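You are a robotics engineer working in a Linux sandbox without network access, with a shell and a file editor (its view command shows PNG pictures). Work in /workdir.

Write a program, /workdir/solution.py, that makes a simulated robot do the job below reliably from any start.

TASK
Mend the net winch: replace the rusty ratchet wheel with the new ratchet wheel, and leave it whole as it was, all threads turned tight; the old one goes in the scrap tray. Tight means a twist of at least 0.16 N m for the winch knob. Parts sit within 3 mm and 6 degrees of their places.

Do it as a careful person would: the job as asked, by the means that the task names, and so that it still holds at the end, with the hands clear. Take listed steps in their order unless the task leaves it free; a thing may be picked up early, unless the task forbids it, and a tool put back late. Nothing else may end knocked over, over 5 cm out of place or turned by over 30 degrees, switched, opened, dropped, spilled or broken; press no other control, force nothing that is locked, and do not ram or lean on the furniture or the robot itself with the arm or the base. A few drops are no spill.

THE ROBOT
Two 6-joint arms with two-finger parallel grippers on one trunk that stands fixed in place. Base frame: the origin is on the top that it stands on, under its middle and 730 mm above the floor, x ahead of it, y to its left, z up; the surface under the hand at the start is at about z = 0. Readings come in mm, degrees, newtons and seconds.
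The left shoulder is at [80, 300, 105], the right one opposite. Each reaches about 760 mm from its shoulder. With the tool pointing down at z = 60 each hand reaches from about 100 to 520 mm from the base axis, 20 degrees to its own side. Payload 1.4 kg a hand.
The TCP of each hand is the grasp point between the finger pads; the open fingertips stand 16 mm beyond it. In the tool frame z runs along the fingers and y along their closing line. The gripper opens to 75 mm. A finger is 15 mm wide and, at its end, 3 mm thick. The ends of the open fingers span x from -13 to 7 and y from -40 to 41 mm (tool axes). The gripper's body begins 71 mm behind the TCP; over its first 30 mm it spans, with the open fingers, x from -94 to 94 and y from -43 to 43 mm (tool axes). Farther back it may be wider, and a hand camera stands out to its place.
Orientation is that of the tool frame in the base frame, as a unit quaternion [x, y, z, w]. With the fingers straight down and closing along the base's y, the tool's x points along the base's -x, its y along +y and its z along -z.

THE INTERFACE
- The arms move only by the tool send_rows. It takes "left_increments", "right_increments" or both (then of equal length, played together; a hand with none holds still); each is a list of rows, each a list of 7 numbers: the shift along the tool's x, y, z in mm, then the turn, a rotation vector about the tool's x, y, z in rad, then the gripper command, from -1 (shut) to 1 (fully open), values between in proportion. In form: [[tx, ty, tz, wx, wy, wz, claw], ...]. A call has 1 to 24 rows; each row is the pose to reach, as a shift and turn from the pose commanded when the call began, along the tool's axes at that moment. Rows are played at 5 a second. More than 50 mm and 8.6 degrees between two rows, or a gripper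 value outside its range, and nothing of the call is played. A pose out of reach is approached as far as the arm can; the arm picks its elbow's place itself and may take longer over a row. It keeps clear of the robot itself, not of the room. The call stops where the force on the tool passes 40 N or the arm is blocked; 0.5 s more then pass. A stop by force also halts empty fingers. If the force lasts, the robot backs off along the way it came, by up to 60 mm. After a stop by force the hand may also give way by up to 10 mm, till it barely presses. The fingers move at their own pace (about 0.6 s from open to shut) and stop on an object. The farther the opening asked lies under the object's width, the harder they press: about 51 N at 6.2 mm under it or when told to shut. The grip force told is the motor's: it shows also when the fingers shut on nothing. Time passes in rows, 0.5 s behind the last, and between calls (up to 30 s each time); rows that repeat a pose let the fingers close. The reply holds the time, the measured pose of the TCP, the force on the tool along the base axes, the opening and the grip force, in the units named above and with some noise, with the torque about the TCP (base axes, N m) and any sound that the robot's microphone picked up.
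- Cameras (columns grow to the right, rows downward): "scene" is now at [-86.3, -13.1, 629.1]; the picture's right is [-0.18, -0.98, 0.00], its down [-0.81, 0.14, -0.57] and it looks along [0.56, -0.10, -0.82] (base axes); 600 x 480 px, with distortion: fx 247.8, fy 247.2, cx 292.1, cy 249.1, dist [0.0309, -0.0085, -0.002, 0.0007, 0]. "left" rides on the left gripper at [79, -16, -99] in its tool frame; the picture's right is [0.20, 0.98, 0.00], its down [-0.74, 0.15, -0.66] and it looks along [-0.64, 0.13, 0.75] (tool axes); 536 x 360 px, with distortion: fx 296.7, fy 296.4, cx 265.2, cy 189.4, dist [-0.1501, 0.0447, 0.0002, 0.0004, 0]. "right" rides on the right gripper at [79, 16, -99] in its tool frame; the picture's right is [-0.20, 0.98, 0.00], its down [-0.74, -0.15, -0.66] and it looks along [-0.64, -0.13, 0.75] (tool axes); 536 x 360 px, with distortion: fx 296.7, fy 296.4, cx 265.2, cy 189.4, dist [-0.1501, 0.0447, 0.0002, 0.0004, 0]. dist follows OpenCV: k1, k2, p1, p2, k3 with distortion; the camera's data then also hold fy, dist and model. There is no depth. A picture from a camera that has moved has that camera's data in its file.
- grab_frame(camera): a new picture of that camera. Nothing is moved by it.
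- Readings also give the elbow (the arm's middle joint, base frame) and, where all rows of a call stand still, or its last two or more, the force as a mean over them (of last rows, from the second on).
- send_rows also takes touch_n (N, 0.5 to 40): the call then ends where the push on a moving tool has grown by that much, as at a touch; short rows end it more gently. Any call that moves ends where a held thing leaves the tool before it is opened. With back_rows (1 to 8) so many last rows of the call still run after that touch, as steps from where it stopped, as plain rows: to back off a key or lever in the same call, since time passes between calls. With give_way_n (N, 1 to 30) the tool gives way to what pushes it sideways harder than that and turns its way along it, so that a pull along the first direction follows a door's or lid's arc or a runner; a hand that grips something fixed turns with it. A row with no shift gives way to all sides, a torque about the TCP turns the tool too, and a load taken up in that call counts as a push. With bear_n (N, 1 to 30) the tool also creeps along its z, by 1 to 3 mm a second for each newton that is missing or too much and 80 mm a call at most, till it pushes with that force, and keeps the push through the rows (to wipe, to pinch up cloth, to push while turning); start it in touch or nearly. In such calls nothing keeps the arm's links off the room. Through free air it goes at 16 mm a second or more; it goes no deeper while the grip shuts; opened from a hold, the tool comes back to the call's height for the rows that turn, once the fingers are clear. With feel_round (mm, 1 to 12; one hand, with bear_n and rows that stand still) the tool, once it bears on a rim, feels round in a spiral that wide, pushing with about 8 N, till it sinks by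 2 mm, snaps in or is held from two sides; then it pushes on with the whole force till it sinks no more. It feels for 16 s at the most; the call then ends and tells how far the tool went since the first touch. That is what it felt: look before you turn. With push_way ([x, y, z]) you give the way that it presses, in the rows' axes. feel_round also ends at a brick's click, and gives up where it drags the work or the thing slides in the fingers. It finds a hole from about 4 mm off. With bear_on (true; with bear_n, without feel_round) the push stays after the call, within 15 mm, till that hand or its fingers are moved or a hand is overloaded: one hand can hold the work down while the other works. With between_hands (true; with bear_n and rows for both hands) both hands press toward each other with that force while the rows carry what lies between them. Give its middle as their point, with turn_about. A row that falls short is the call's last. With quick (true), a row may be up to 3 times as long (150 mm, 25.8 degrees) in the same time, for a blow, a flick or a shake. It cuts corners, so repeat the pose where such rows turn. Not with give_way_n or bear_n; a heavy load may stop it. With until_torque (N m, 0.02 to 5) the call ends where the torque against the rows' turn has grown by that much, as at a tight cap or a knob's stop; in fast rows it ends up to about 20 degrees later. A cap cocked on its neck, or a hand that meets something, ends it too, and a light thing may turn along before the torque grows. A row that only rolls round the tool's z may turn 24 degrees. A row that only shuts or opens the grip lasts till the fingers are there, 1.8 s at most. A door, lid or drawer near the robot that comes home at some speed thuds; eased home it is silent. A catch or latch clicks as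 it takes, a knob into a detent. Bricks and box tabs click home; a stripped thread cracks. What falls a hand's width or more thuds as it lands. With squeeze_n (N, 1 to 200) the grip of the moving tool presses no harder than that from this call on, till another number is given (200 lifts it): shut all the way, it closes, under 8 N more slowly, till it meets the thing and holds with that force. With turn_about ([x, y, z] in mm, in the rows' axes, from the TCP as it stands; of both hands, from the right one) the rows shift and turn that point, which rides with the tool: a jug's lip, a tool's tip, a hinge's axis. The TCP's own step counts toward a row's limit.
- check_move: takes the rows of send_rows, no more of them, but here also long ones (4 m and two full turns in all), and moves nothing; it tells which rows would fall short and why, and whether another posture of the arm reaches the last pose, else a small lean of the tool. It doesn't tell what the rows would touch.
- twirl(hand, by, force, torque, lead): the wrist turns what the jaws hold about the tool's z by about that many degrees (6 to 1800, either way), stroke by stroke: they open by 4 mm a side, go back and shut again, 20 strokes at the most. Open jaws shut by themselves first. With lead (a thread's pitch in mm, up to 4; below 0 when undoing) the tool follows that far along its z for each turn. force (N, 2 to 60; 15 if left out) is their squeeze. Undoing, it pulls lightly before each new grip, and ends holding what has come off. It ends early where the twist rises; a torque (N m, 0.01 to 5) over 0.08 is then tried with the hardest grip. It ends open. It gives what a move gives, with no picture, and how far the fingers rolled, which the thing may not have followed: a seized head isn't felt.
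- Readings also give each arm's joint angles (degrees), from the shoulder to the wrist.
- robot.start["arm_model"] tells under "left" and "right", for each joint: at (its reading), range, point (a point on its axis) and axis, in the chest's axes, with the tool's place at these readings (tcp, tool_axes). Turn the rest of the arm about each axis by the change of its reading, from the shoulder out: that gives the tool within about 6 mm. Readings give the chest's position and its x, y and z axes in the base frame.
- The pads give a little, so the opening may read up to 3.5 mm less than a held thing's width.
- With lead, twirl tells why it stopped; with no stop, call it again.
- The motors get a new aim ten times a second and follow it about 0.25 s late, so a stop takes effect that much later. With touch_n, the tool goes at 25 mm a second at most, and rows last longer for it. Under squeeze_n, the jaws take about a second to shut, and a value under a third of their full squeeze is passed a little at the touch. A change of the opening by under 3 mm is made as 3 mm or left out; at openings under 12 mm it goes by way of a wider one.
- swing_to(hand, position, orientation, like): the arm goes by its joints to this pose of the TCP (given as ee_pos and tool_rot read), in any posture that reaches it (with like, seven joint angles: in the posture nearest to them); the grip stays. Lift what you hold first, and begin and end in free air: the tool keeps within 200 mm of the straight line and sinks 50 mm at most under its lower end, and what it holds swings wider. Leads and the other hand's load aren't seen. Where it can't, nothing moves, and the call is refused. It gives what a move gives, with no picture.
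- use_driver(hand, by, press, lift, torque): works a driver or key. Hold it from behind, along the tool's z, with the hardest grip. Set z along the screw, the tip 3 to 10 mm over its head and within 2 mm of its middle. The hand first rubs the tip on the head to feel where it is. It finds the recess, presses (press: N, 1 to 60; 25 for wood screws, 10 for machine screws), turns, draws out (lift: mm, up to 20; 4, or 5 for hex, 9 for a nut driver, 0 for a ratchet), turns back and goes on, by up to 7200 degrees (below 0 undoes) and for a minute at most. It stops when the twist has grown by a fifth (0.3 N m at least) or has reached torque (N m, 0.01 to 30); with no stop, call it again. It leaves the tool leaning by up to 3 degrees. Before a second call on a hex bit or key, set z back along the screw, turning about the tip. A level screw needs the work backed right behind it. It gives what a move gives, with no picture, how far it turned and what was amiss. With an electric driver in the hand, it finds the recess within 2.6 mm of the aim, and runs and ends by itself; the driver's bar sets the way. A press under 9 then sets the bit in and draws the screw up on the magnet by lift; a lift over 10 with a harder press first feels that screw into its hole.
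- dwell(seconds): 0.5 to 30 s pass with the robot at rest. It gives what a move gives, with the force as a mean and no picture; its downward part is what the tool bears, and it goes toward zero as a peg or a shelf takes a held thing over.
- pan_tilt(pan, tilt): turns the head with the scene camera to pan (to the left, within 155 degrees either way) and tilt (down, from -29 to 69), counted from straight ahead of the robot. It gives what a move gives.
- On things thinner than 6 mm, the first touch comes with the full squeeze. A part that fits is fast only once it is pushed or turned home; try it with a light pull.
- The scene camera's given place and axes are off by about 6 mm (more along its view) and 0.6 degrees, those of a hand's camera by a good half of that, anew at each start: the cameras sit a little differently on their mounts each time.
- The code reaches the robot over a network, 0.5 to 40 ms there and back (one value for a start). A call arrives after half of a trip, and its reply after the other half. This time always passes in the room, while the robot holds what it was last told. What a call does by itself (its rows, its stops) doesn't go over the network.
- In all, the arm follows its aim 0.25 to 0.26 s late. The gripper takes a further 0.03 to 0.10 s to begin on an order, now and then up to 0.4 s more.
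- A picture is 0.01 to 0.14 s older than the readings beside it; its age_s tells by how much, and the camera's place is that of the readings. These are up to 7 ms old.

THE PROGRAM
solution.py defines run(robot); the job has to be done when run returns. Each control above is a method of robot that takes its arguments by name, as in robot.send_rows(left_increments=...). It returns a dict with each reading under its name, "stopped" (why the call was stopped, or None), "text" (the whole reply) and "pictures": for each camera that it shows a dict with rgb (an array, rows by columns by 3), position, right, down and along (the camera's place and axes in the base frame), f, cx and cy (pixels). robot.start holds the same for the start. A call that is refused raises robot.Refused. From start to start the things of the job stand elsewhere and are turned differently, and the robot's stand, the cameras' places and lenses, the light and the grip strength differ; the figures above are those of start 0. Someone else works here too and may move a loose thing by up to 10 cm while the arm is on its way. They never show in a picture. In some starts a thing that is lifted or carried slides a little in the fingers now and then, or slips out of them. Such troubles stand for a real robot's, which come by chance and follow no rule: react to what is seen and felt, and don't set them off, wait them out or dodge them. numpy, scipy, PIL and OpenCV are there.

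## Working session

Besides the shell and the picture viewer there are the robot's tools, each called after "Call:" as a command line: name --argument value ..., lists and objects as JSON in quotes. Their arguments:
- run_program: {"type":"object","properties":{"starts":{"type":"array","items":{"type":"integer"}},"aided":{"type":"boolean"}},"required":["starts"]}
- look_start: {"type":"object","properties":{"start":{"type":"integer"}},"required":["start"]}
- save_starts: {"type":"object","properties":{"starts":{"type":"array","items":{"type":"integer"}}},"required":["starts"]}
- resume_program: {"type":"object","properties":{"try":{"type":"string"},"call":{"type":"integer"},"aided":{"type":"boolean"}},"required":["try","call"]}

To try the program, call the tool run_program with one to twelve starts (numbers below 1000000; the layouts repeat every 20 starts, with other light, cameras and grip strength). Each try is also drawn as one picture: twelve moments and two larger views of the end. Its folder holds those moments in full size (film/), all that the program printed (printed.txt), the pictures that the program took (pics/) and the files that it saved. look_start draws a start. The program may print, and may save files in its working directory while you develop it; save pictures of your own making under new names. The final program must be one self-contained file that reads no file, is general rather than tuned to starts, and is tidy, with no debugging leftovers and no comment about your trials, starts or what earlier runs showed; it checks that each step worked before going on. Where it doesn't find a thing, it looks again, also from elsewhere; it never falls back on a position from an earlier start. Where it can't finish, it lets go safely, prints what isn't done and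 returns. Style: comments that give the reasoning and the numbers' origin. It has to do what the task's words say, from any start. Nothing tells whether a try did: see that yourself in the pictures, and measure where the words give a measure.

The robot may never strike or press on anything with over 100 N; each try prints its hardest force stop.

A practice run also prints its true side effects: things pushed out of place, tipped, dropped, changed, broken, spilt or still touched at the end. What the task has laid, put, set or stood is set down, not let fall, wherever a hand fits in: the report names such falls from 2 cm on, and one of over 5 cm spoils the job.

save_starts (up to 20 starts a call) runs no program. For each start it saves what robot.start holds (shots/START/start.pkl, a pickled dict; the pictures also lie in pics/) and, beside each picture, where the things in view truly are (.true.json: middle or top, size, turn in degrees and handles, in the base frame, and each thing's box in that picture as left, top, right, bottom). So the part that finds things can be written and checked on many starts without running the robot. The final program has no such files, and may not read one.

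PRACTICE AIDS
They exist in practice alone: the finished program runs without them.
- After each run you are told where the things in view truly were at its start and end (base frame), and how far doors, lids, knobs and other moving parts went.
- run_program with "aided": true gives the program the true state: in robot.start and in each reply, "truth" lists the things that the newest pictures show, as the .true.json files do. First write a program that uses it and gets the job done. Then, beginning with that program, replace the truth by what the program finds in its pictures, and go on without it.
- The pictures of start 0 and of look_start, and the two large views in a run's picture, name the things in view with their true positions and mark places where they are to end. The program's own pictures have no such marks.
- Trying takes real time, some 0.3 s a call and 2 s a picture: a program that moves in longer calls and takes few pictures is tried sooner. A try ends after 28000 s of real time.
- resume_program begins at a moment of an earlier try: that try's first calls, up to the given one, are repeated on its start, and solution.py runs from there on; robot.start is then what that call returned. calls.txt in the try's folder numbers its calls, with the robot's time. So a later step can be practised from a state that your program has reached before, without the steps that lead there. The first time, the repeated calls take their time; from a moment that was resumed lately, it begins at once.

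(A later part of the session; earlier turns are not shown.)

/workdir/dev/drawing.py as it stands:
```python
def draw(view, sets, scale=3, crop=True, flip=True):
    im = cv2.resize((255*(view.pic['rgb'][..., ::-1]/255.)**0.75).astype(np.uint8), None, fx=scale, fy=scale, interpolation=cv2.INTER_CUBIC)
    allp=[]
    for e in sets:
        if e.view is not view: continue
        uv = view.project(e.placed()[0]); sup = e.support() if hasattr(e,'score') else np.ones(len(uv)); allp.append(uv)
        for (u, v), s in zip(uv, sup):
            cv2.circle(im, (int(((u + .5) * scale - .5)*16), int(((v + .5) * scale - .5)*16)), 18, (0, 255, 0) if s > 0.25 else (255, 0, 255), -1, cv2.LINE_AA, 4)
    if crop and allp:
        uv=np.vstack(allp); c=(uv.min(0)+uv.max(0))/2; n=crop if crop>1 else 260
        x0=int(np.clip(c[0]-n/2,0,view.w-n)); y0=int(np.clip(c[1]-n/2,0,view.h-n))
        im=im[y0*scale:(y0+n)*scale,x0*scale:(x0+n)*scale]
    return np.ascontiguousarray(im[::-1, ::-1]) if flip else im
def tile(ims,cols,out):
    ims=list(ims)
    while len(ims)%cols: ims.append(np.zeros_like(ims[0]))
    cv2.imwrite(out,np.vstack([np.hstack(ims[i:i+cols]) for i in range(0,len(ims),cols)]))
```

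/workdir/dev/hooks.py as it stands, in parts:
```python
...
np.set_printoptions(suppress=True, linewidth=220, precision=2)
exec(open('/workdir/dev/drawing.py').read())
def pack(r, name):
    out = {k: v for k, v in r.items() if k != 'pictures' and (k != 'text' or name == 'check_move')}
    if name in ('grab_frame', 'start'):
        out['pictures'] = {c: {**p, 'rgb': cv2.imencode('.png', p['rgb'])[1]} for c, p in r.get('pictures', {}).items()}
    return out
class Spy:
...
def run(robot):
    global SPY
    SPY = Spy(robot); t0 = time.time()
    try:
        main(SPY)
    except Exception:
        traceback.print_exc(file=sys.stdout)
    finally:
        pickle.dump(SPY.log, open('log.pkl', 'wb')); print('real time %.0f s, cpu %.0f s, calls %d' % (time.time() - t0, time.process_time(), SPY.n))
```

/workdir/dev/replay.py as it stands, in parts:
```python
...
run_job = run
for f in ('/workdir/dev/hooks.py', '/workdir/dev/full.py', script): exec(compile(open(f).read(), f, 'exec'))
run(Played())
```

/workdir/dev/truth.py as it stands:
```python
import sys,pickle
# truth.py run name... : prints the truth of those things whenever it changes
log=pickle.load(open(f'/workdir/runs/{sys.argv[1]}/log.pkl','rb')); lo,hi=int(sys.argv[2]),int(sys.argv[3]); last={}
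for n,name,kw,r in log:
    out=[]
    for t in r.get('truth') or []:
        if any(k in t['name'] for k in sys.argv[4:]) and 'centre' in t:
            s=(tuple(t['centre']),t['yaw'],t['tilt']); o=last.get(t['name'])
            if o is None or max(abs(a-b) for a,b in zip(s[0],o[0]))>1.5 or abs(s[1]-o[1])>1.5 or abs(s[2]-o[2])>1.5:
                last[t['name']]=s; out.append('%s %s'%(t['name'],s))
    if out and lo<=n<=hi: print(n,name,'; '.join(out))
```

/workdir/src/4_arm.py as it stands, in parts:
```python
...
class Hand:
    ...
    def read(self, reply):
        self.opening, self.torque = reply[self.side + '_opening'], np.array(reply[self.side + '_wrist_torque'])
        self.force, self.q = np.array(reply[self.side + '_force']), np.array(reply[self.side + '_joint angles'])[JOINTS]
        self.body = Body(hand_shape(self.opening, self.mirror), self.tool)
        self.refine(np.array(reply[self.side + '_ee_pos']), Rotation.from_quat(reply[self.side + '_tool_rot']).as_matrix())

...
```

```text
[266 396s]      . relax l tip (399.0 49.4 126.1) aim-q (0.1 -0.4 0.1 -0.1 -0.0 0.3) F (5 -4 3) T (0.02 0.07 0.00) o 74.9 
[267 398s]      . move l tip (383.0 52.7 185.8) aim-q (0.8 -0.5 1.3 -0.2 0.9 1.1) F (-4 3 -3) T (-0.06 -0.01 -0.04) o 74.9 
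[267 398s]     watch left
[267 398s]      travel left (278.2 138.9 150.0) .
[269 400s]       . travel l tip (277.5 140.1 152.5) aim-q (-0.2 -0.9 1.4 -1.5 -1.0 -1.1) F (2 -2 3) T (0.10 0.04 0.07) o 74.9 
[270 400s]     LOOK l d(-1.0 -0.2 -0.4) r(0.1 0.0 -0.5) winch:0.70 new w:0.47 drum:0.63 crank:0.47 knob:0.43 cpu 0.1
[270 400s]             winch (399.2 49.8 -0.0)/-142.8/0.0 T-est (-14.2 -13.7 -0.0)/-1/0
[270 400s]             crank (399.4 49.8 95.3)/-141.6/0.1 T-est (-15.0 -13.0 0.4)/-1/0
[270 400s]             knob (399.1 49.8 115.4)/-142.8/0.0 T-est (-14.1 -13.8 -0.4)/68/0
[270 400s]  locate rusty wheel
[270 400s]   retire right
[270 400s]   watch left (308.0 260.9 14.9) 90
[270 400s]    travel left (219.1 275.0 150.0) .
[272 402s]     . travel l tip (221.5 278.9 152.5) aim-q (1.0 -0.5 1.4 0.5 0.5 1.5) F (0 -1 2) T (-0.01 -0.07 0.00) o 74.9 
[273 402s]   LOOK l d(1.8 -1.8 1.7) r(-0.4 -0.5 -0.2) winch:0.65 new w:0.47 drum:0.60 crank:0.47 knob:0.39 rusty:0.47 cpu 0.4
[273 402s]           winch (399.2 50.0 -0.0)/-142.7/0.0 T-est (-14.3 -13.9 -0.0)/-1/0
[273 402s]           crank (399.3 50.0 95.3)/-141.0/0.0 T-est (-15.1 -12.9 0.5)/-2/0
[273 402s]           knob (399.2 50.0 114.1)/-142.7/0.0 T-est (-14.2 -14.0 0.9)/68/0
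[273 402s]           rusty (307.9 261.9 14.9)/-77.0/0.0 T-est (-9.9 -11.9 -0.3)/-23/0
[273 402s]  free_hands
[273 402s]  retire left
[273 402s]   travel left (277.6 401.5 160.0) .
[275 404s]    . travel l tip (278.1 396.4 156.3) aim-q (-0.7 -0.3 0.1 0.2 -0.7 -0.8) F (-3 -1 -4) T (0.06 -0.01 0.06) o 74.9 
[275 404s]  retire right
The winch is mended.
real time 1092 s, cpu 19 s, calls 275

start 19: the program ran to its end; ended at 192 s after 128 calls; force stops 0; side effects: none; picture: runs/018_start19/film.png
truly, at the start (base frame, mm): winch plate middle [366.0, -37.0, 71.0], turned -137.0 degrees; new ratchet wheel middle [236.0, -215.0, 21.0], turned -54.0 degrees; strap drum middle [381.0, -23.0, 77.0], turned -137.0 degrees; winch crank middle [355.0, -47.0, 117.0], turned -137.0 degrees; winch knob middle [381.0, -23.0, 122.0], turned -137.0 degrees; rusty ratchet wheel middle [381.0, -23.0, 45.0], turned -137.0 degrees; winch scrap top [287.0, 162.0, 15.0], turned -90.0 degrees; blue lead middle [383.0, 420.0, 3.0]; scrap tray middle [287.0, 162.0, 25.0], turned -90.0 degrees; yellow lead middle [383.0, 480.0, 3.0]; winch repair board middle [338.0, -83.0, 5.0], turned -90.0 degrees; red lead middle [383.0, 540.0, 3.0]; winch leaflet middle [612.0, -105.0, 133.0], turned -92.0 degrees; yellow plug middle [213.0, 496.0, 7.0], turned 90.0 degrees; red plug middle [213.0, 524.0, 7.0], turned 90.0 degrees; red plug middle [213.0, 556.0, 7.0], turned 90.0 degrees
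truly, at the end (base frame, mm): winch plate middle [366.0, -37.0, 71.0], turned -137.0 degrees; new ratchet wheel middle [236.0, -215.0, 21.0], turned -54.0 degrees; strap drum middle [440.0, 134.0, 47.0], turned -48.0 degrees; winch crank middle [463.0, 108.0, 87.0], turned -48.0 degrees; winch knob middle [400.0, -223.0, 18.0], turned -62.0 degrees; rusty ratchet wheel middle [291.0, 161.0, 25.0], turned -121.0 degrees; winch scrap top [287.0, 162.0, 15.0], turned -90.0 degrees; blue plug middle [213.0, 404.0, 7.0], turned 90.0 degrees; blue plug middle [213.0, 436.0, 7.0], turned 90.0 degrees; yellow plug middle [213.0, 464.0, 7.0], turned 90.0 degrees; yellow plug middle [213.0, 496.0, 7.0], turned 90.0 degrees; blue lead middle [383.0, 420.0, 3.0]; red plug middle [213.0, 524.0, 7.0], turned 90.0 degrees; yellow lead middle [383.0, 480.0, 3.0]; red lead middle [383.0, 540.0, 3.0]; scrap tray middle [287.0, 162.0, 25.0], turned -90.0 degrees
uble no hand can take the new wheel where it is
[115 181s]    !! carry Trouble no hand can take the new wheel where it is
Trying again: no hand can take the new wheel where it is
[115 181s]   free_hands
[115 181s]   locate new wheel
[115 181s]    retire left
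[115 181s]    watch right (619.8 -209.7 0.0) 90
[115 181s]     travel right (496.4 -229.6 150.0) .
[117 183s]      . travel r tip (498.7 -231.4 150.8) aim-q (0.3 0.7 -0.9 0.7 0.3 -0.5) F (-7 -1 -3) T (0.09 -0.06 -0.01) o 74.9 
[118 183s]    LOOK r d(-0.3 -0.4 0.4) r(-0.1 0.0 0.0) ~new w:0.02 cpu 0.6
[118 183s]            new w (619.8 -209.7 0.0)/3.1/0.0 T-est (-383.8 -5.3 10.6)/33/0
[118 183s]    find new wheel [(619.8 -209.7 0.0)]
[118 183s]     retire left
[118 183s]     retire right
[118 183s]      travel right (277.5 -401.4 160.0) .
[120 187s]       . travel r tip (275.7 -402.6 159.8) aim-q (0.1 -0.2 0.5 0.5 -0.2 0.3) F (3 -0 2) T (-0.08 -0.04 0.01) o 74.9 
[121 187s]     SPOT True new w (234.2 -215.7 11.0)/80.0/0.0 T-est (1.8 0.7 -0.4)/-44/0
[121 187s]    watch right (234.2 -215.7 11.0) 90
[121 187s]    find new wheel [(619.8 -209.7 0.0),(234.2 -215.7 11.0)]
[121 187s]     retire left
[121 187s]     retire right
[122 187s]     SPOT True new w (524.2 -249.9 -0.0)/129.4/0.0 T-est (-288.2 34.9 10.6)/-3/0
[122 187s]    watch right (524.2 -249.9 0.0) 90
[122 187s]     travel right (434.7 -259.6 150.0) .
[124 189s]      . travel r tip (434.4 -257.7 151.1) aim-q (0.1 0.9 -1.0 -0.9 0.6 0.4) F (-6 -1 -3) T (0.00 0.05 0.05) o 74.9 
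[125 189s]    LOOK r d(0.3 0.1 0.5) r(-0.1 -0.0 -0.1) ~new w:0.00 cpu 0.5
[125 189s]            new w (524.2 -249.9 0.0)/129.4/0.0 T-est (-288.2 34.9 10.6)/-3/0
[125 189s]    find new wheel [(619.8 -209.7 0.0),(234.2 -215.7 11.0),(524.2 -249.9 0.0)]
[125 189s]     retire left
[125 189s]     retire right
[125 189s]      travel right (277.5 -401.4 160.0) .
[127 192s]       . travel r tip (276.6 -400.7 159.7) aim-q (-0.3 -0.0 0.3 0.6 -0.3 0.1) F (2 0 2) T (-0.01 -0.07 -0.02) o 74.9 
[128 192s]     SPOT True new w (525.2 -246.5 -0.0)/-144.2/0.0 T-est (-289.2 31.5 10.6)/0/0
[128 192s]    !! locate Trouble the new wheel does not stand upright anywhere
[128 192s]   !! achieve Trouble the new wheel does not stand upright anywhere
Stopped: the new wheel does not stand upright anywhere
[128 192s]  free_hands
[128 192s]  retire left
[128 192s]  retire right
Not done: fit the new wheel, put the drum and crank back, screw the knob on tight, check the tray
real time 496 s, cpu 13 s, calls 128
```

```bash
cd /workdir && python3 - <<'EOF'
s=open('dev/hooks.py').read()
if 'trace.txt' not in s:
    s=s.replace("exec(open('/workdir/dev/drawing.py').read())","""exec(open('/workdir/dev/drawing.py').read())
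import builtins
TRACE = sys.stdout if os.getcwd() == '/tmp/replay' else open('trace.txt', 'w')
def print(*a, flush=True):
    builtins.print(*a, file=TRACE, flush=True)
    if TRACE is not sys.stdout and str(a[0]).startswith(('Trying', 'Stopped', 'Not done', 'The ', 'real time', 'Traceback')): builtins.print(*a)""")
    s=s.replace("traceback.print_exc(file=sys.stdout)","print(traceback.format_exc())")
    open('dev/hooks.py','w').write(s)
EOF
cat > dev/brief.sh <<'EOF'
#!/bin/bash
for r in "$@"; do f=runs/$r/trace.txt; [ -f $f ] || f=runs/$r/printed.txt; echo "=== $r"; grep -E 'STOP|NOTE|Trying|Stopped|Not done|Traceback|Error|~|SPOT False|find |square_up|raise_load|sink' $f | cut -c1-${W:-190} | head -${N:-14}; done
EOF
dev/brief.sh 018_start{5,6,7,8,11,12,13,14,18,15}
```

```text
=== 018_start5
=== 018_start6
[ 58 126s]      raise_load left 147.0
=== 018_start7
[224 336s]      square_up
=== 018_start8
=== 018_start11
Trying again: no hand can take the knob where it is
[215 234s]     LOOK l d(2.2 0.3 -0.2) r(0.2 -0.4 0.3) winch:0.70 new w:0.46 drum:0.71 ~knob:0.00 cpu 0.3
=== 018_start12
[ 80 143s]      raise_load left 147.0
=== 018_start13
=== 018_start14
   [151] NOTE right hand out of reach, approached as far as the arm can : row 1 (row 1: the arm would meet the other arm; short by 7.0 mm and 0.0 degrees)
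=== 018_start18
Trying again: the knob is not between the fingers
=== 018_start15
   [67] STOP stopped in row 9 (left hand): the held thing left the tool; the commanded pose is now the measured one
   [67] NOTE stopped in row 9 (left hand) : the held thing left the tool; the commanded pose is now the measured one
Trying again: the drum has slipped from the left hand
[116 192s]     LOOK l d(-1.5 -1.7 0.5) r(-0.4 -0.2 -0.5) winch:0.29 ~rusty:0.09 cpu 0.7
Trying again: the rusty wheel does not stand where it was put
[293 432s]   LOOK l d(2.9 -1.5 1.4) r(-0.6 -0.5 0.1) winch:0.20 new w:0.32 drum:0.60 crank:0.26 ~knob:0.18 ~rusty:0.05 cpu 0.8
[293 432s]   find rusty wheel [(241.3 159.9 15.0)]
[296 436s]    SPOT False rusty (241.3 159.9 15.0)/-64.4/0.0 T-est (5.7 -4.9 -0.4)/-1/0
[299 440s]    LOOK l d(-0.1 -0.6 0.1) r(-0.2 -0.0 -0.1) winch:0.25 new w:0.29 drum:0.59 crank:0.27 knob:0.25 ~rusty:0.02 cpu 0.8
[304 445s]    LOOK r d(0.3 0.1 0.7) r(0.2 0.0 -0.0) winch:0.71 new w:0.52 drum:0.68 crank:0.43 knob:0.58 ~rusty:0.00 cpu 0.8
[307 449s]    LOOK r d(0.7 -0.1 -0.1) r(-0.1 -0.3 0.2) winch:0.73 new w:0.47 drum:0.63 crank:0.43 ~knob:0.07 ~rusty:0.00 cpu 0.7
[310 451s]    LOOK r d(-0.2 -0.0 -0.3) r(-0.1 -0.0 0.1) winch:0.78 new w:0.48 drum:0.70 crank:0.47 knob:0.41 ~rusty:0.00 cpu 0.6
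[315 458s]    LOOK l d(-0.2 -0.0 -0.4) r(0.0 0.1 0.2) winch:0.28 new w:0.29 drum:0.62 crank:0.41 knob:0.34 ~rusty:0.02 cpu 0.7
[318 461s]    LOOK l d(-0.3 -1.1 0.5) r(-0.3 0.0 -0.1) winch:0.50 new w:0.43 drum:0.66 crank:0.42 knob:0.29 ~rusty:0.00 cpu 0.7
```

```bash
cd /workdir && grep -E "SPOT" runs/018_start10/printed.txt | head -3 | cut -c1-200; awk '/achieve new wheel/{f=1} f' runs/018_start10/printed.txt | cut -c1-200 | head -50;  grep -E "SPOT" runs/018_start19/printed.txt | head -3 | cut -c1-200; awk '/achieve new wheel/{f=1} f' runs/018_start19/printed.txt | cut -c1-200 | head -24
```

```text
[  1   0s]  SPOT True winch (302.5 30.2 0.0)/-102.9/0.0 T-est (-15.0 -7.7 0.0)/-0/0
[  1   0s]  SPOT True scrap (291.7 232.2 11.0)/1.3/0.0 T-est (-13.7 -10.2 0.0)/-0/0
[  1   0s]  SPOT True new w (248.0 -207.6 11.0)/43.9/0.0 T-est (-16.0 -5.4 -0.4)/-22/0
[ 85 152s]  achieve new wheel winch
[ 85 152s]   carry new wheel winch
[ 85 152s]    take new wheel winch
[ 85 152s]     approach new wheel winch
[ 87 152s]      retire left
[ 87 152s]       travel left (277.5 401.3 160.0) .
[ 89 154s]        . travel l tip (278.0 402.8 159.2) aim-q (-0.1 0.4 -1.0 1.1 -0.8 -0.5) F (-4 -2 -3) T (0.07 -0.01 0.04) o 75.1 
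[ 89 154s]      get_bearings right
[ 89 154s]       watch right distance=150
[ 89 154s]        travel right (213.6 -90.5 150.0) .
[ 91 157s]         . travel r tip (212.5 -89.2 149.0) aim-q (0.2 -0.7 0.8 -0.8 -0.3 -0.7) F (2 2 3) T (-0.08 0.06 -0.02) o 75.1 
[ 92 157s]       LOOK r d(17.0 0.0 -0.8) r(-1.8 0.7 0.7) winch:0.59 cpu 0.3
[ 92 157s]               winch (302.2 30.5 0.0)/-102.5/0.0 T-est (-14.8 -8.0 -0.0)/-1/0
[ 92 157s]      travel right (229.6 -188.6 81.4) .
[ 94 161s]       . travel r tip (227.4 -188.9 81.6) aim-q (-0.2 -0.5 0.9 0.3 1.1 1.1) F (0 2 2) T (0.04 0.05 0.01) o 75.1 
[ 95 161s]      LOOK r d(2.4 1.3 -0.8) r(0.6 -0.9 -0.1) new w:0.38 cpu 0.5
[ 95 161s]              new w (245.7 -209.0 11.0)/21.4/0.0 T-est (-13.7 -4.0 -0.4)/1/0
[103 161s]      !! approach Trouble no hand can take the new wheel where it is
[103 161s]     !! take Trouble no hand can take the new wheel where it is
[103 161s]    !! carry Trouble no hand can take the new wheel where it is
Trying again: no hand can take the new wheel where it is
[103 161s]   free_hands
[103 161s]   locate new wheel
[103 161s]    retire left
[103 161s]    watch right (245.7 -209.0 11.0) 90
[103 161s]    find new wheel [(245.7 -209.0 11.0)]
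[103 161s]     retire left
[103 161s]     retire right
[103 161s]      travel right (277.5 -401.5 160.0) .
[105 164s]       . travel r tip (275.3 -403.2 157.5) aim-q (0.1 0.5 -1.1 0.6 -1.0 -1.4) F (-2 2 -2) T (-0.07 -0.03 -0.05) o 75.1 
[106 164s]     SPOT False new w (245.7 -209.0 11.0)/21.4/0.0 T-est (-13.7 -4.0 -0.4)/1/0
[106 164s]     retire left
[106 164s]     watch right (245.7 -209.0 11.0) 90
[106 164s]     retire left
[106 164s]     watch right (281.5 -234.3 -0.0) 90
[106 164s]      travel right (195.2 -259.9 150.0) .
[108 166s]       . travel r tip (194.8 -260.1 151.5) aim-q (0.6 -0.2 0.9 0.4 0.8 0.6) F (1 -1 2) T (-0.01 -0.06 0.09) o 75.1 
[109 166s]     LOOK r d(2.0 0.8 1.4) r(0.4 -0.6 0.1) winch:0.56 new w:0.41 cpu 0.3
[109 166s]             winch (302.2 30.4 0.0)/-102.5/0.0 T-est (-14.8 -7.9 -0.0)/-0/0
[109 166s]             new w (249.7 -206.2 11.0)/21.9/0.0 T-est (-17.7 -6.8 -0.4)/0/0
[109 166s]    watch right (249.7 -206.2 11.0) 90
[109 166s]    find new wheel [(245.7 -209.0 11.0),(249.7 -206.2 11.0)]
[109 166s]     retire left
[109 166s]     retire right
[109 166s]      travel right (277.5 -401.5 160.0) .
[111 169s]       . travel r tip (278.9 -402.7 158.4) aim-q (0.0 0.3 -0.9 -0.5 -0.6 -0.5) F (-2 2 -3) T (-0.04 0.06 -0.07) o 75.1 
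[112 169s]     SPOT False new w (249.7 -206.2 11.0)/21.9/0.0 T-est (-17.7 -6.8 -0.4)/0/0
[112 169s]     retire left
[112 169s]     watch right (249.7 -206.2 11.0) 90
[112 169s]     retire left
[  1   0s]  SPOT True winch (378.3 -24.1 -0.0)/-136.5/0.0 T-est (2.2 0.9 -0.0)/-0/0
[  1   0s]  SPOT True scrap (285.9 160.9 11.0)/0.7/0.0 T-est (1.1 1.1 0.0)/-1/0
[  1   0s]  SPOT True new w (233.4 -216.0 11.0)/15.4/0.0 T-est (2.6 1.0 -0.4)/21/0
[ 87 161s]  achieve new wheel winch
[ 87 161s]   carry new wheel winch
[ 87 161s]    take new wheel winch
[ 87 161s]     approach new wheel winch
[ 88 161s]      retire left
[ 88 161s]       travel left (277.5 401.4 160.0) .
[ 90 164s]        . travel l tip (276.9 401.8 158.3) aim-q (-0.2 0.6 -1.0 0.8 0.4 0.7) F (-3 -2 -4) T (0.01 -0.04 -0.03) o 74.5 
[ 90 164s]      get_bearings right
[ 90 164s]      travel right (240.5 -241.5 81.4) .
[ 92 168s]       . travel r tip (238.1 -242.8 81.5) aim-q (0.4 -0.3 0.6 0.3 -0.7 -1.0) F (3 -2 2) T (-0.05 -0.04 -0.01) o 74.9 
[ 93 168s]      LOOK r d(0.8 -0.6 -0.5) r(-0.1 0.1 -0.1) winch:0.49 new w:0.50 cpu 0.6
[ 93 168s]              winch (377.9 -24.5 -0.0)/-136.3/0.0 T-est (2.6 1.3 0.0)/-1/0
[ 93 168s]              new w (233.6 -216.6 11.0)/35.6/0.0 T-est (2.4 1.6 -0.4)/0/0
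[103 168s]      !! approach Trouble no hand can take the new wheel where it is
[103 168s]     !! take Trouble no hand can take the new wheel where it is
[103 168s]    !! carry Trouble no hand can take the new wheel where it is
Trying again: no hand can take the new wheel where it is
[103 168s]   free_hands
[103 168s]   locate new wheel
[103 168s]    retire left
[103 168s]    watch right (233.6 -216.6 11.0) 90
[103 168s]    find new wheel [(233.6 -216.6 11.0)]
[103 168s]     retire left
[103 168s]     retire right
```

```bash
cd /workdir && python3 dev/truth.py 018_start14 0 260 plate | cut -c1-150; awk '/^\[1(4[0-9]|5[0-9]|6[0-5]) /' runs/018_start14/printed.txt | cut -c1-230 | head -70
```

```text
0 start winch plate ((310.0, -143.0, 71.0), -55.0, 0)
203 send_rows winch plate ((308.0, -142.0, 71.0), -56.0, 0)
213 send_rows winch plate ((305.0, -141.0, 71.0), -58.0, 0)
229 send_rows winch plate ((303.0, -141.0, 71.0), -58.0, 0)
233 send_rows winch plate ((302.0, -141.0, 71.0), -60.0, 0)
[141 208s]      LOOK r d(0.1 -0.3 -0.4) r(-0.1 0.1 0.2) l d(0.2 -0.1 0.2) r(0.1 -0.0 -0.1) drum:0.67 crank:0.43 winch:0.59 new w:0.48 cpu 0.2
[141 208s]              drum (306.2 -130.1 118.3)/-28.1/0.5 T-est (-9.1 5.4 -0.9)/2/1
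[141 208s]              winch (307.2 -130.4 0.0)/-55.3/0.0 T-est (-8.6 4.9 0.0)/0/0
[142 209s]      . nudge r tip (318.0 -133.1 141.4) aim-q (0.0 -1.6 -0.4 -2.2 2.6 0.6) F (2 2 -3) T (0.07 0.13 0.08) o 53.9 drum (307.3 -129.6 118.5)/-28.5/0.9 T-est (-9.0 5.0 -0.1)/2/1
[143 210s]      . nudge r tip (317.8 -133.9 141.7) aim-q (0.1 -1.6 -0.3 -2.4 2.6 -0.5) F (2 2 -3) T (0.12 0.10 -0.01) o 53.9 drum (307.0 -130.8 118.8)/-27.7/0.3 T-est (-8.8 4.8 -0.4)/2/1
[144 211s]      . nudge r tip (317.8 -133.8 141.6) aim-q (0.0 -1.7 -0.3 -2.4 2.6 0.6) F (2 3 -2) T (0.04 0.15 0.09) o 53.9 drum (307.0 -130.5 118.7)/-28.0/0.4 T-est (-8.8 4.6 -0.3)/2/1
[145 213s]      . move r tip (317.6 -133.0 132.0) aim-q (0.0 -0.2 0.1 -2.9 2.5 0.3) F (-0 -0 -2) T (-0.08 0.15 0.09) o 53.9 drum (306.8 -129.8 109.1)/-28.1/0.2 T-est (-8.7 3.9 0.3)/1/1
[145 213s]     slide_home Grip(right drum off 12 tilt 36) -55.3 -28.1
[146 215s]      . move r tip (313.5 -137.8 85.0) aim-q (0.3 -0.1 -1.9 0.6 3.6 0.7) F (-1 -4 -7) T (0.12 0.07 0.08) o 53.9 drum (305.0 -129.9 62.3)/-55.2/0.6 T-est (-7.3 4.1 0.1)/1/1
[147 215s]      LOOK r d(1.7 0.0 0.1) r(0.1 -0.5 -0.3) winch:0.25 new w:0.50 drum:0.66 crank:0.45 cpu 0.1
[147 215s]              winch (307.0 -130.4 0.0)/-55.3/0.0 T-est (-8.4 4.8 0.0)/0/0
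[147 215s]              drum (306.9 -129.7 62.5)/-55.5/0.3 T-est (-8.8 3.8 -0.1)/1/1
[148 216s]      . move r tip (315.0 -137.2 81.5) aim-q (0.1 -0.0 -0.3 -0.3 3.0 -0.7) F (1 1 -2) T (0.05 0.07 -0.03) o 53.9 drum (306.8 -129.1 58.9)/-55.0/0.4 T-est (-8.7 3.4 -0.5)/1/1
[148 216s]      lower right (307.0 -130.4 41.0) -55.3
[149 217s]       . move r tip (316.4 -137.8 63.7) aim-q (-0.4 0.6 1.2 -2.1 2.7 0.7) F (-0 4 5) T (-0.08 0.21 -0.01) o 53.9 drum (308.3 -129.7 41.1)/-55.1/0.7 T-est (-9.9 3.9 0.3)/2/1
[149 217s]      let_go right
[150 219s]       . relax r tip (316.0 -137.6 63.8) aim-q (-0.1 -0.0 0.1 -0.2 0.3 -0.1) F (-0 0 0) T (0.01 -0.01 0.01) o 74.8 
[151 219s]       . move r tip (314.4 -133.3 73.5) aim-q (0.0 0.0 0.0 0.0 0.0 0.0) F (-1 -2 -1) T (0.04 0.02 0.03) o 74.8 
[152 219s]      LOOK r d(0.7 -1.4 -0.4) r(0.1 -0.5 -0.4) winch:0.46 new w:0.52 drum:0.59 crank:0.42 cpu 0.2
[152 219s]              winch (307.0 -129.9 0.0)/-55.2/0.0 T-est (-8.4 4.3 -0.0)/0/0
[152 219s]              crank (307.2 -129.8 95.5)/-54.3/0.1 T-est (-8.7 4.2 0.4)/1/0
[152 219s]  achieve knob winch
[152 219s]   carry knob winch
[152 219s]    take knob winch
[152 219s]     approach knob winch
[153 219s]      retire left
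[153 219s]       travel left (277.4 401.4 160.0) .
[155 223s]        . travel l tip (286.5 393.9 159.7) aim-q (-2.1 -1.1 1.2 1.5 3.7 2.5) F (9 -7 3) T (0.65 0.21 -0.56) o 74.2 
[155 223s]      get_bearings right
[155 223s]      travel right (410.9 -314.4 55.9) .
[157 227s]       . travel r tip (402.4 -318.2 55.6) aim-q (0.6 2.5 -1.1 -0.6 0.1 -0.6) F (1 -1 1) T (-0.05 0.12 -0.06) o 74.8 
[158 227s]      LOOK r d(0.5 0.1 0.5) r(0.0 -0.2 0.0) knob:0.74 cpu 0.1
[158 227s]              knob (416.0 -316.7 11.0)/-105.5/0.0 T-est (-5.0 6.7 0.0)/136/0
[159 227s]      retire left
[159 227s]      get_bearings right
[159 227s]      travel right (408.8 -316.3 55.9) .
[161 228s]       . travel r tip (404.3 -317.7 58.2) aim-q (0.8 2.8 -2.5 1.1 1.1 0.5) F (-5 -2 -2) T (0.05 -0.08 0.09) o 74.8 
[162 228s]      LOOK r d(0.7 -0.3 0.8) r(-0.0 -0.4 -0.1) knob:0.72 cpu 0.1
[162 228s]              knob (415.6 -317.1 10.9)/-94.5/0.0 T-est (-4.6 7.1 0.1)/125/0
[163 228s]      retire left
[163 228s]      get_bearings right
[163 228s]      travel right (408.3 -316.7 55.9) .
[165 229s]       . travel r tip (407.4 -317.5 60.9) aim-q (0.6 2.3 -1.8 0.6 0.9 -0.7) F (-5 -1 -1) T (0.05 -0.08 -0.03) o 74.8 
```

View /workdir/runs/018_start14/film.png

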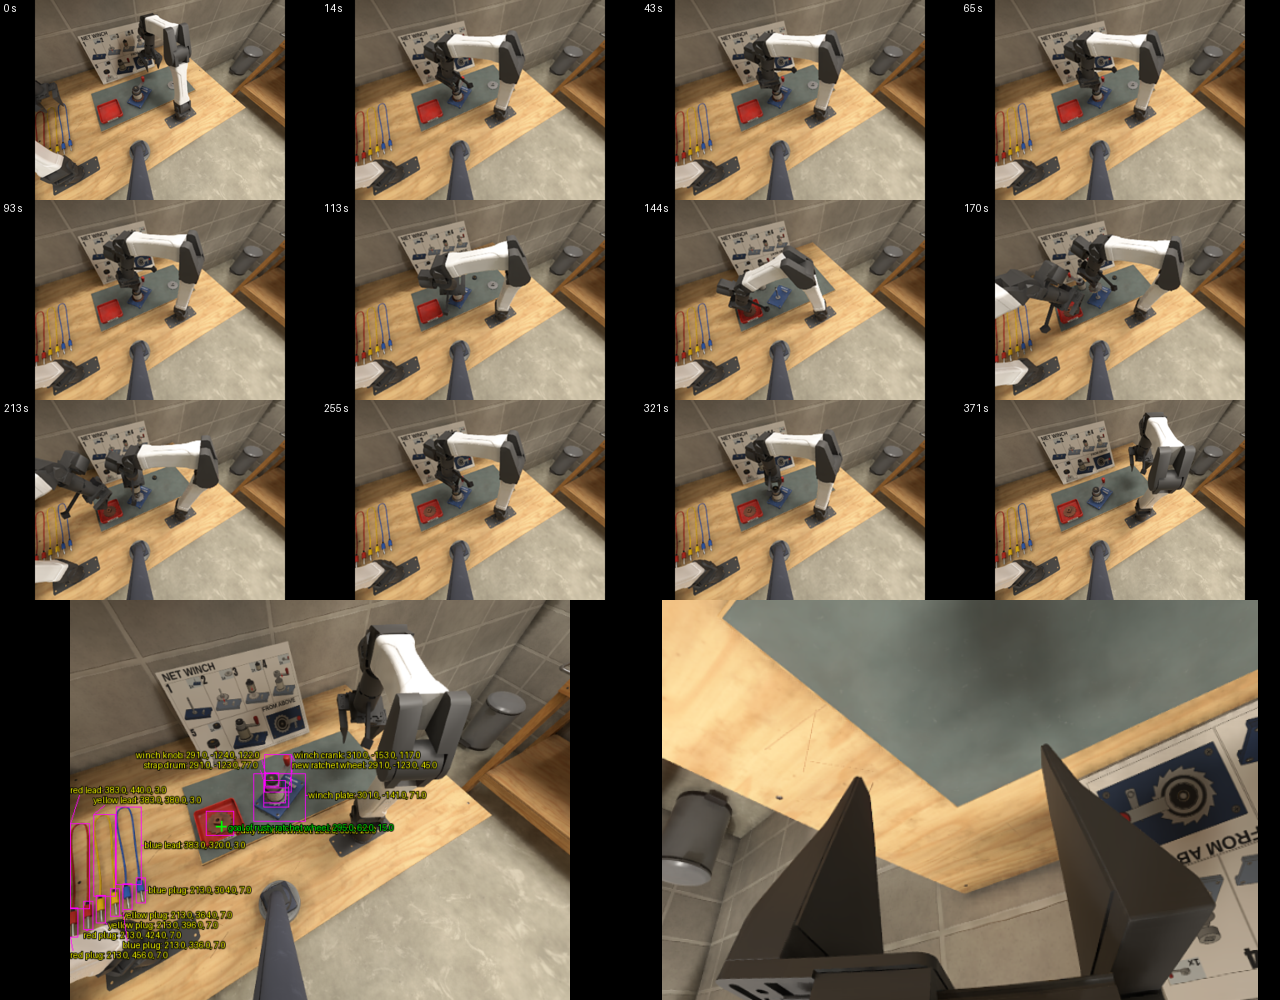

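```bash
cd /workdir && grep -E '^\[ *[0-9]+ +[0-9]+s\] +\. ' runs/018_start14/printed.txt | sed -E 's/ o [0-9.]+.*//; s/ +/ /g' | awk 'NR<=14 || (NR>30 && NR%3==0)' | cut -c1-130 | head -70
```

```text
[ 3 5s] . travel l tip (277.9 391.9 161.3) aim-q (-1.6 0.0 0.5 -1.2 1.9 0.5) F (3 -4 2) T (0.41 0.04 -0.20)
[ 5 7s] . travel r tip (187.1 -216.5 151.5) aim-q (2.1 -0.7 0.9 1.0 1.4 0.7) F (0 -1 2) T (0.09 0.01 -0.03)
[ 8 10s] . travel r tip (297.8 -132.8 157.3) aim-q (0.5 0.4 -1.0 0.6 0.8 0.7) F (-2 -2 -4) T (0.11 -0.01 0.04)
[ 10 11s] . move r tip (302.8 -132.9 138.7) aim-q (0.4 -0.8 0.6 -1.1 0.5 0.7) F (4 2 3) T (-0.01 0.08 0.06)
[ 12 12s] . move r tip (309.0 -130.3 121.9) aim-q (-0.2 0.7 0.7 -1.0 0.6 0.7) F (1 1 2) T (-0.02 0.06 0.06)
[ 13 14s] . shut r tip (310.1 -130.4 121.8) aim-q (-0.3 0.7 0.7 -0.8 0.2 0.6) F (0 0 3) T (0.01 0.01 0.12)
[ 14 16s] . unscrew r tip (307.6 -127.6 122.2) aim-q (0.4 1.1 -1.2 1.3 -0.4 -1.1) F (-4 -4 -4) T (0.11 -0.14 -0.11)
[ 16 23s] . stroke r tip (308.0 -132.1 123.6) aim-q (0.9 0.8 -0.8 0.6 -0.7 -1.0) F (-3 -4 -2) T (0.25 -0.02 -0.07)
[ 18 30s] . stroke r tip (307.4 -131.5 123.3) aim-q (0.6 0.8 -1.0 0.9 -0.9 -1.9) F (-3 -6 -5) T (0.41 -0.17 -0.06)
[ 20 38s] . stroke r tip (307.0 -130.9 125.1) aim-q (0.8 0.7 -0.7 0.6 -0.3 -1.6) F (-1 -5 -1) T (0.10 0.38 -0.09)
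[ 22 45s] . stroke r tip (307.2 -131.0 125.8) aim-q (0.6 1.0 -1.0 1.0 -0.8 -1.7) F (-3 -4 0) T (0.08 0.13 -0.08)
[ 25 52s] . stroke r tip (308.2 -131.5 126.7) aim-q (1.1 0.8 -0.7 0.8 -0.3 -1.6) F (0 -4 0) T (-0.15 0.65 -0.13)
[ 27 59s] . stroke r tip (308.3 -131.3 126.6) aim-q (1.0 0.6 -0.7 0.8 -0.4 -1.6) F (0 -3 -3) T (-0.22 0.53 -0.08)
[ 29 66s] . stroke r tip (308.4 -131.2 129.5) aim-q (1.1 0.7 -0.3 0.5 -0.3 -1.8) F (1 -4 -0) T (-0.07 0.70 -0.10)
[ 62 126s] . move r tip (461.7 -66.4 36.2) aim-q (-0.2 -0.2 -0.3 -4.3 -1.2 -0.5) F (0 0 -1) T (-0.15 0.11 -0.09)
[ 67 132s] . travel r tip (286.5 -148.4 109.8) aim-q (0.8 0.4 0.2 -1.2 1.1 1.6) F (0 -1 2) T (-0.01 0.08 0.08)
[ 72 136s] . shut r tip (311.2 -127.6 48.8) aim-q (-0.4 0.8 0.8 -1.3 -0.5 -0.7) F (0 2 2) T (-0.11 0.00 -0.05)
[ 78 142s] . move r tip (311.9 65.6 62.9) aim-q (0.3 0.1 0.4 -2.1 1.0 -0.5) F (-1 1 -0) T (-0.03 0.08 0.01)
[ 81 147s] . move r tip (295.8 42.1 82.8) aim-q (0.1 -0.7 -0.8 0.6 0.6 0.3) F (-0 -1 -3) T (0.09 -0.06 0.06)
[ 91 156s] . move r tip (279.5 -384.6 53.4) aim-q (-0.6 0.1 1.0 -1.4 0.7 -0.7) F (-0 2 2) T (0.11 0.03 0.00)
[ 95 160s] . shut r tip (293.7 -395.8 22.8) aim-q (-0.0 0.5 0.6 -1.1 -0.2 -0.1) F (2 1 4) T (-0.11 0.16 -0.07)
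[100 168s] . travel l tip (216.0 27.8 150.8) aim-q (-0.5 0.8 -0.8 -0.4 0.1 -0.0) F (0 2 -0) T (0.03 0.06 -0.06)
[107 172s] . nudge r tip (311.1 -129.1 146.0) aim-q (-0.2 -1.3 0.5 -2.6 -0.2 0.6) F (3 3 -1) T (-0.08 0.00 -0.01)
[110 175s] . move r tip (310.7 -128.2 134.8) aim-q (-0.2 -1.1 0.2 -2.0 -0.2 0.7) F (3 3 1) T (-0.14 0.03 -0.02)
[114 180s] . move r tip (311.6 -128.3 46.7) aim-q (-0.3 0.8 1.6 -3.7 0.8 0.8) F (-2 0 6) T (-0.14 0.22 0.09)
[120 186s] . travel l tip (287.2 388.6 160.7) aim-q (-2.1 0.0 0.3 1.8 3.8 1.8) F (8 -6 3) T (0.70 0.24 -0.54)
[126 192s] . move r tip (462.2 -65.7 39.9) aim-q (0.4 1.1 -0.9 -1.5 0.8 0.7) F (-5 -4 -1) T (-0.07 0.11 0.07)
[129 195s] . nudge r tip (462.8 -65.4 34.5) aim-q (0.4 -0.8 0.4 -0.9 0.6 0.7) F (5 2 -0) T (-0.05 0.06 0.05)
[133 201s] . travel r tip (320.9 -130.9 172.3) aim-q (0.3 -2.5 0.8 -3.0 2.7 0.6) F (4 3 -2) T (-0.01 0.17 0.07)
[139 208s] . move r tip (317.0 -133.2 141.5) aim-q (0.0 -1.6 -0.4 -2.5 2.6 0.3) F (3 5 -1) T (-0.02 0.14 0.02)
[144 211s] . nudge r tip (317.8 -133.8 141.6) aim-q (0.0 -1.7 -0.3 -2.4 2.6 0.6) F (2 3 -2) T (0.04 0.15 0.09)
[148 216s] . move r tip (315.0 -137.2 81.5) aim-q (0.1 -0.0 -0.3 -0.3 3.0 -0.7) F (1 1 -2) T (0.05 0.07 -0.03)
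[151 219s] . move r tip (314.4 -133.3 73.5) aim-q (0.0 0.0 0.0 0.0 0.0 0.0) F (-1 -2 -1) T (0.04 0.02 0.03)
[161 228s] . travel r tip (404.3 -317.7 58.2) aim-q (0.8 2.8 -2.5 1.1 1.1 0.5) F (-5 -2 -2) T (0.05 -0.08 0.09)
[169 231s] . move r tip (420.4 -314.1 17.8) aim-q (0.3 2.5 -0.2 -1.0 1.1 0.4) F (1 -0 2) T (0.03 0.10 0.07)
[172 235s] . move r tip (422.6 -315.8 47.2) aim-q (0.1 0.4 -1.8 0.8 -0.2 -0.7) F (-1 1 -3) T (-0.04 -0.04 -0.05)
[179 242s] . move r tip (306.8 -128.4 155.9) aim-q (-0.8 0.3 0.2 -1.4 -0.8 -1.2) F (0 2 0) T (-0.06 0.04 -0.07)
[184 246s] . nudge r tip (307.0 -129.7 140.7) aim-q (-0.8 0.2 0.6 0.4 -0.7 -1.5) F (2 2 2) T (0.04 -0.07 -0.05)
[187 249s] . move r tip (308.0 -129.7 130.8) aim-q (-0.6 0.5 0.4 -1.4 -0.5 -0.0) F (4 2 4) T (-0.10 0.13 0.04)
[191 255s] . travel l tip (279.7 393.6 159.8) aim-q (-1.5 -0.3 0.6 1.2 3.3 1.9) F (5 -7 2) T (0.75 0.15 -0.43)
[197 277s] . stroke r tip (306.3 -129.9 126.9) aim-q (-0.4 2.0 -1.1 0.2 0.2 1.1) F (-5 -4 0) T (0.36 -0.42 0.09)
[204 299s] . stroke r tip (306.5 -129.7 125.5) aim-q (-0.2 2.2 -1.3 0.3 0.4 0.9) F (-6 -4 -0) T (0.40 -0.48 0.10)
[211 322s] . stroke r tip (307.1 -129.4 121.2) aim-q (-0.3 2.1 -1.5 0.6 0.1 1.1) F (-6 -4 -5) T (0.51 -0.40 0.05)
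[218 338s] . tighten r tip (304.8 -128.3 119.9) aim-q (-0.2 1.8 0.9 0.0 -0.7 -1.7) F (-0 -2 0) T (-0.03 -0.02 -0.10)
[221 342s] . tighten r tip (305.7 -129.2 120.5) aim-q (-0.4 -0.2 1.0 -2.3 0.4 0.4) F (6 2 3) T (0.14 0.54 0.07)
[224 346s] . tighten r tip (304.6 -129.8 120.5) aim-q (-0.2 0.1 0.7 -2.3 1.1 0.5) F (5 0 4) T (0.49 0.67 0.09)
[227 349s] . tighten r tip (303.3 -129.5 120.3) aim-q (-0.2 0.3 -1.7 -0.1 1.8 1.5) F (-0 -4 -5) T (0.77 0.46 0.22)
[230 352s] . tighten r tip (302.4 -128.9 120.3) aim-q (0.1 0.3 -1.8 -2.1 1.8 1.5) F (-1 -5 -5) T (0.79 0.12 0.32)
[233 354s] . tighten r tip (301.5 -129.1 120.3) aim-q (-0.5 0.5 -1.9 -2.1 2.0 2.2) F (-2 -5 -5) T (0.92 0.07 0.33)
[236 357s] . tighten r tip (300.6 -128.0 120.0) aim-q (-0.1 0.1 0.5 -2.3 2.3 2.7) F (3 -0 0) T (0.69 -0.14 0.49)
[240 362s] . travel r tip (180.3 -215.5 154.5) aim-q (-1.5 1.5 0.9 -2.1 -1.7 -2.9) F (1 -1 3) T (-0.07 0.05 -0.07)
[248 371s] . travel l tip (274.3 397.2 157.8) aim-q (-1.1 0.9 -0.9 0.7 1.8 0.9) F (-0 -7 -0) T (0.67 -0.06 -0.25)
```

```bash
cd /workdir && cat dev/m.py; ls runs/018_start14/film runs/018_start14/pics | head -40; python3 dev/m.py 3 1.0 shots/14/pics/000_scene.png shots/14/pics/000_left.png shots/9/pics/000_scene.png; for r in runs/01[78]_start*; do echo -n "$r "; grep -E "travel l tip \(2[6-9][0-9].[0-9] (39|40|41|38)[0-9]" $r/printed.txt | sed -E 's/.*F (\([^)]*\)) T (\([^)]*\)).*/\2/' | tr '\n' ' ' | cut -c1-100; echo; done
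```

```text
import sys,cv2,numpy as np
# m.py cols scale files...
cols,scale=int(sys.argv[1]),float(sys.argv[2]); ims=[]
for f in sys.argv[3:]:
    im=cv2.imread(f)
    if f.endswith(('left.png','right.png')): im=im[::-1,::-1].copy()
    im=cv2.resize(im,(int(536*scale),int(360*scale)),interpolation=cv2.INTER_AREA if im.shape[1]>536*scale else cv2.INTER_CUBIC)
    cv2.putText(im,f.split('/')[-1],(5,15),cv2.FONT_HERSHEY_SIMPLEX,0.5,(0,255,255),1); ims.append(im)
while len(ims)%cols: ims.append(np.zeros_like(ims[0]))
cv2.imwrite('/workdir/pics/m.png',np.vstack([np.hstack(ims[i:i+cols]) for i in range(0,len(ims),cols)]))
runs/018_start14/film:
00_0s.png
01_14s.png
02_43s.png
03_65s.png
04_93s.png
05_113s.png
06_144s.png
07_170s.png
08_213s.png
09_255s.png
10_321s.png
11_371s.png

runs/018_start14/pics:
000_left.json
000_left.png
000_right.json
000_right.png
000_scene.json
000_scene.png
001_scene.json
001_scene.png
007_right.json
007_right.png
010_right.json
010_right.png
012_right.json
012_right.png
029_right.json
029_right.png
042_right.json
042_right.png
054_right.json
054_right.png
057_right.json
057_right.png
064_right.json
064_right.png
068_right.json
runs/017_start1 (-0.03 0.06 0.05) 

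runs/017_start2 (0.11 -0.06 0.06) (0.01 0.07 0.08) 

runs/017_start3 (0.09 -0.05 0.03) (0.04 -0.02 -0.04) 

runs/017_start4 (0.00 -0.08 -0.05) (-0.04 0.01 -0.02) 

runs/018_start10 (0.07 -0.01 0.04) 

runs/018_start11 (0.09 0.00 0.06) (0.04 -0.04 0.05) 

runs/018_start12 (-0.03 0.05 0.05) (0.06 -0.04 -0.06) (-0.02 -0.02 -0.04) (0.03 -0.03 -0.07) (-0.01 -0.08 -0.04) 

runs/018_start13 (0.06 0.01 0.06) (0.07 -0.07 0.05) 

runs/018_start14 (0.41 0.04 -0.20) (0.70 0.24 -0.54) (0.65 0.21 -0.56) (0.75 0.15 -0.43) (0.67 -0.06 -0.25) 

runs/018_start15 (-0.05 0.05 0.06) (0.02 -0.06 -0.06) (-0.03 0.06 -0.04) (0.01 -0.07 -0.05) (0.01 -0.02 -0.05) (-0.07

runs/018_start18 (0.00 -0.06 0.02) (-0.03 0.00 -0.06) (0.08 -0.02 0.07) (0.06 -0.01 0.06) 

runs/018_start19 (-0.06 0.05 0.00) (0.01 -0.04 -0.03) 

runs/018_start5 (0.02 -0.06 -0.06) (0.02 -0.05 -0.04) 

runs/018_start6 (-0.03 0.06 0.07) (0.06 -0.06 0.03) (0.07 -0.07 0.04) (0.07 -0.05 0.07) (0.05 -0.06 0.06) 

runs/018_start7 (0.07 -0.05 0.07) (0.03 -0.02 0.04) 

runs/018_start8 (-0.09 0.05 0.02) (0.03 -0.10 -0.07) (-0.04 -0.05 -0.06) (0.05 0.00 0.05) (0.08 -0.07 0.05) 
```

View /workdir/pics/m.png

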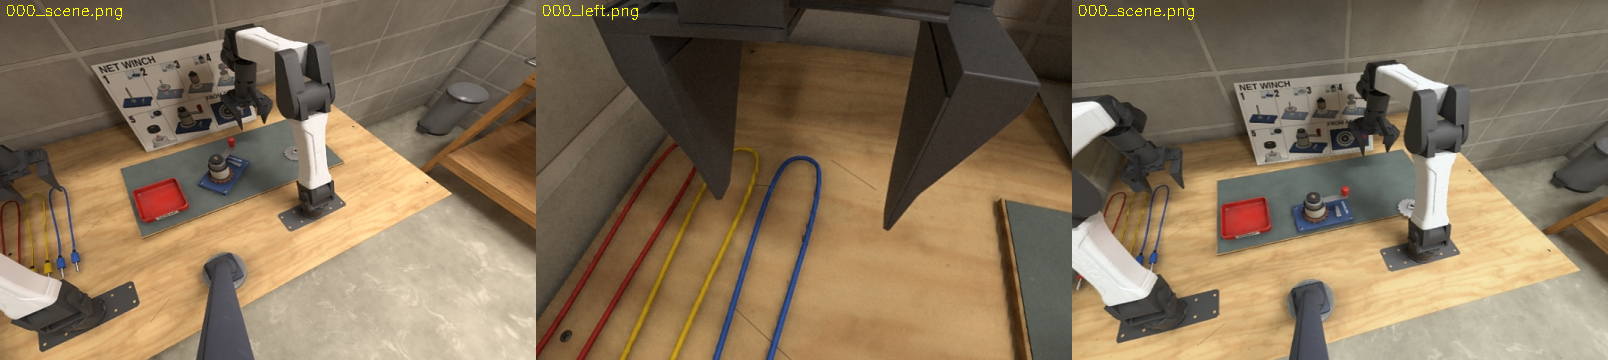

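```bash
cd /workdir && f() { awk -v a=$2 -v b=$3 '{ if (match($0,/^\[ *[0-9]+/)) { n=substr($0,2,RLENGTH-1)+0 } if (n>=a && n<=b) print }' runs/$1/printed.txt | grep -vE 'CHECKPOINT|retire|get_bear' | sed -E 's/ +/ /g; s/aim-q \([^)]*\) //; s/ cpu.*//' | cut -c1-${4:-190}; }; f 018_start15 64 78; python3 dev/truth.py 018_start15 60 100 drum crank | cut -c1-200; f 018_start15 112 118
```

```text
[ 64 130s] . nudge l tip (324.8 -138.3 67.6) F (-3 5 -2) T (-0.08 -0.05 -0.05) o 75.0 
[ 65 131s] . nudge l tip (325.7 -140.0 66.6) F (1 -1 2) T (0.05 0.10 0.04) o 75.0 
[ 66 132s] . shut l tip (325.7 -140.5 66.8) F (2 -0 3) T (0.02 0.04 0.06) o 54.7 
[ 66 132s] take_off Grip(left drum off 24 tilt 36)
[ 66 132s] draw_off Grip(left drum off 24 tilt 36) -92.7 -92.7
 [67] STOP stopped in row 9 (left hand): the held thing left the tool; the commanded pose is now the measured one
 [67] NOTE stopped in row 9 (left hand) : the held thing left the tool; the commanded pose is now the measured one
[ 67 135s] . move l tip (336.3 -153.8 167.8) F (-0 1 0) T (0.01 0.02 0.01) o 0.0 drum (334.1 -146.5 141.2)/-93.0/5.6 T-est (-10.1 11.5 -100.6)/1/0
[ 67 135s] !! draw_off Slipped the drum has slipped from the left hand
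[ 67 135s] !! take_off Slipped the drum has slipped from the left hand
[ 67 135s] !! carry Slipped the drum has slipped from the left hand
Trying again: the drum has slipped from the left hand
[ 67 135s] free_hands
[ 67 135s] let_go left
[ 68 137s] . relax l tip (336.4 -153.9 167.6) F (-4 4 -4) T (0.00 -0.04 0.06) o 75.0 
[ 69 138s] . move l tip (322.9 -119.5 208.2) F (-2 -0 -3) T (-0.02 -0.02 0.10) o 75.0 
[ 69 138s] locate drum
[ 69 138s] travel left (277.5 401.4 160.0) .
[ 71 142s] . travel l tip (277.2 402.3 162.4) F (3 1 3) T (0.02 -0.06 -0.06) o 75.0 
[ 71 142s] watch right
[ 71 142s] travel right (196.4 -212.0 150.0) .
[ 73 145s] . travel r tip (201.9 -214.4 148.4) F (1 -1 3) T (-0.01 0.08 -0.01) o 74.6 
[ 74 145s] LOOK r d(-1.0 -0.3 -0.4) r(-0.1 0.1 0.1) winch:0.48 rusty:0.48
[ 74 145s] winch (322.5 -130.6 0.0)/-92.7/0.0 T-est (-1.6 -2.4 0.0)/-1/0
[ 76 145s] LOOK r d(0.1 -0.2 -0.2) r(0.1 -0.1 0.1) winch:0.65 rusty:0.61 drum:0.65 crank:0.44
[ 76 145s] winch (322.6 -130.5 0.0)/-92.8/0.0 T-est (-1.6 -2.6 0.0)/-1/0
[ 76 145s] carry drum aside
[ 76 145s] take drum aside
[ 76 145s] approach drum aside
[ 76 145s] travel right (277.5 -401.4 160.0) .
[ 78 148s] . travel r tip (280.1 -401.5 160.5) F (-2 2 -3) T (-0.08 -0.07 0.02) o 74.6 
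[ 78 148s] travel left (311.4 -103.9 119.4) .
67 send_rows strap drum ((322.0, -132.0, 77.0), -92.0, 0)
89 send_rows strap drum ((323.0, -134.0, 185.0), -92.0, 1); winch crank ((321.0, -169.0, 225.0), -93.0, 1)
92 send_rows strap drum ((394.0, 36.0, 77.0), -61.0, 1); winch crank ((411.0, 5.0, 116.0), -63.0, 1)
93 send_rows strap drum ((392.0, 36.0, 48.0), -60.0, 1); winch crank ((409.0, 5.0, 87.0), -63.0, 1)
[112 188s] . move l tip (238.4 159.3 54.9) F (2 1 -0) T (0.02 0.10 -0.03) o 21.8 rusty (235.9 163.4 42.5)/-62.6/1.0 T-est (4.9 -4.3 -2.9)/-1/1
[112 188s] lower left (238.0 163.4 15.0) -62.6
[113 190s] . move l tip (244.7 155.1 28.5) F (-1 1 11) T (0.36 0.31 -0.05) o 21.8 rusty (242.7 158.8 16.0)/-63.1/1.2 T-est (3.5 -4.0 -1.4)/-2/0
[113 190s] let_go left
[114 191s] . relax l tip (245.0 155.3 28.9) F (0 -1 1) T (0.02 0.05 -0.02) o 75.0 
[115 192s] . move l tip (231.2 186.3 78.5) F (-0 -2 -3) T (0.03 -0.08 0.10) o 75.0 
[116 192s] LOOK l d(-1.5 -1.7 0.5) r(-0.4 -0.2 -0.5) winch:0.29 ~rusty:0.09
[116 192s] winch (325.5 -139.1 -0.0)/75.5/0.0 T-est (-9.6 -33.3 0.0)/-170/0
[116 192s] rusty (242.7 158.8 15.0)/-62.6/0.0 T-est (4.3 -3.8 -0.4)/-2/0
[116 192s] !! set_down Slipped the rusty wheel does not stand where it was put
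[116 192s] !! carry Slipped the rusty wheel does not stand where it was put
Trying again: the rusty wheel does not stand where it was put
[116 192s] free_hands
[116 192s] locate rusty wheel
[116 192s] watch left (242.7 158.8 15.0) 90
[116 192s] travel left (171.5 213.8 150.0) .
[118 195s] . travel l tip (170.9 212.8 152.1) F (2 1 -3) T (-0.05 -0.05 -0.06) o 75.0 
```

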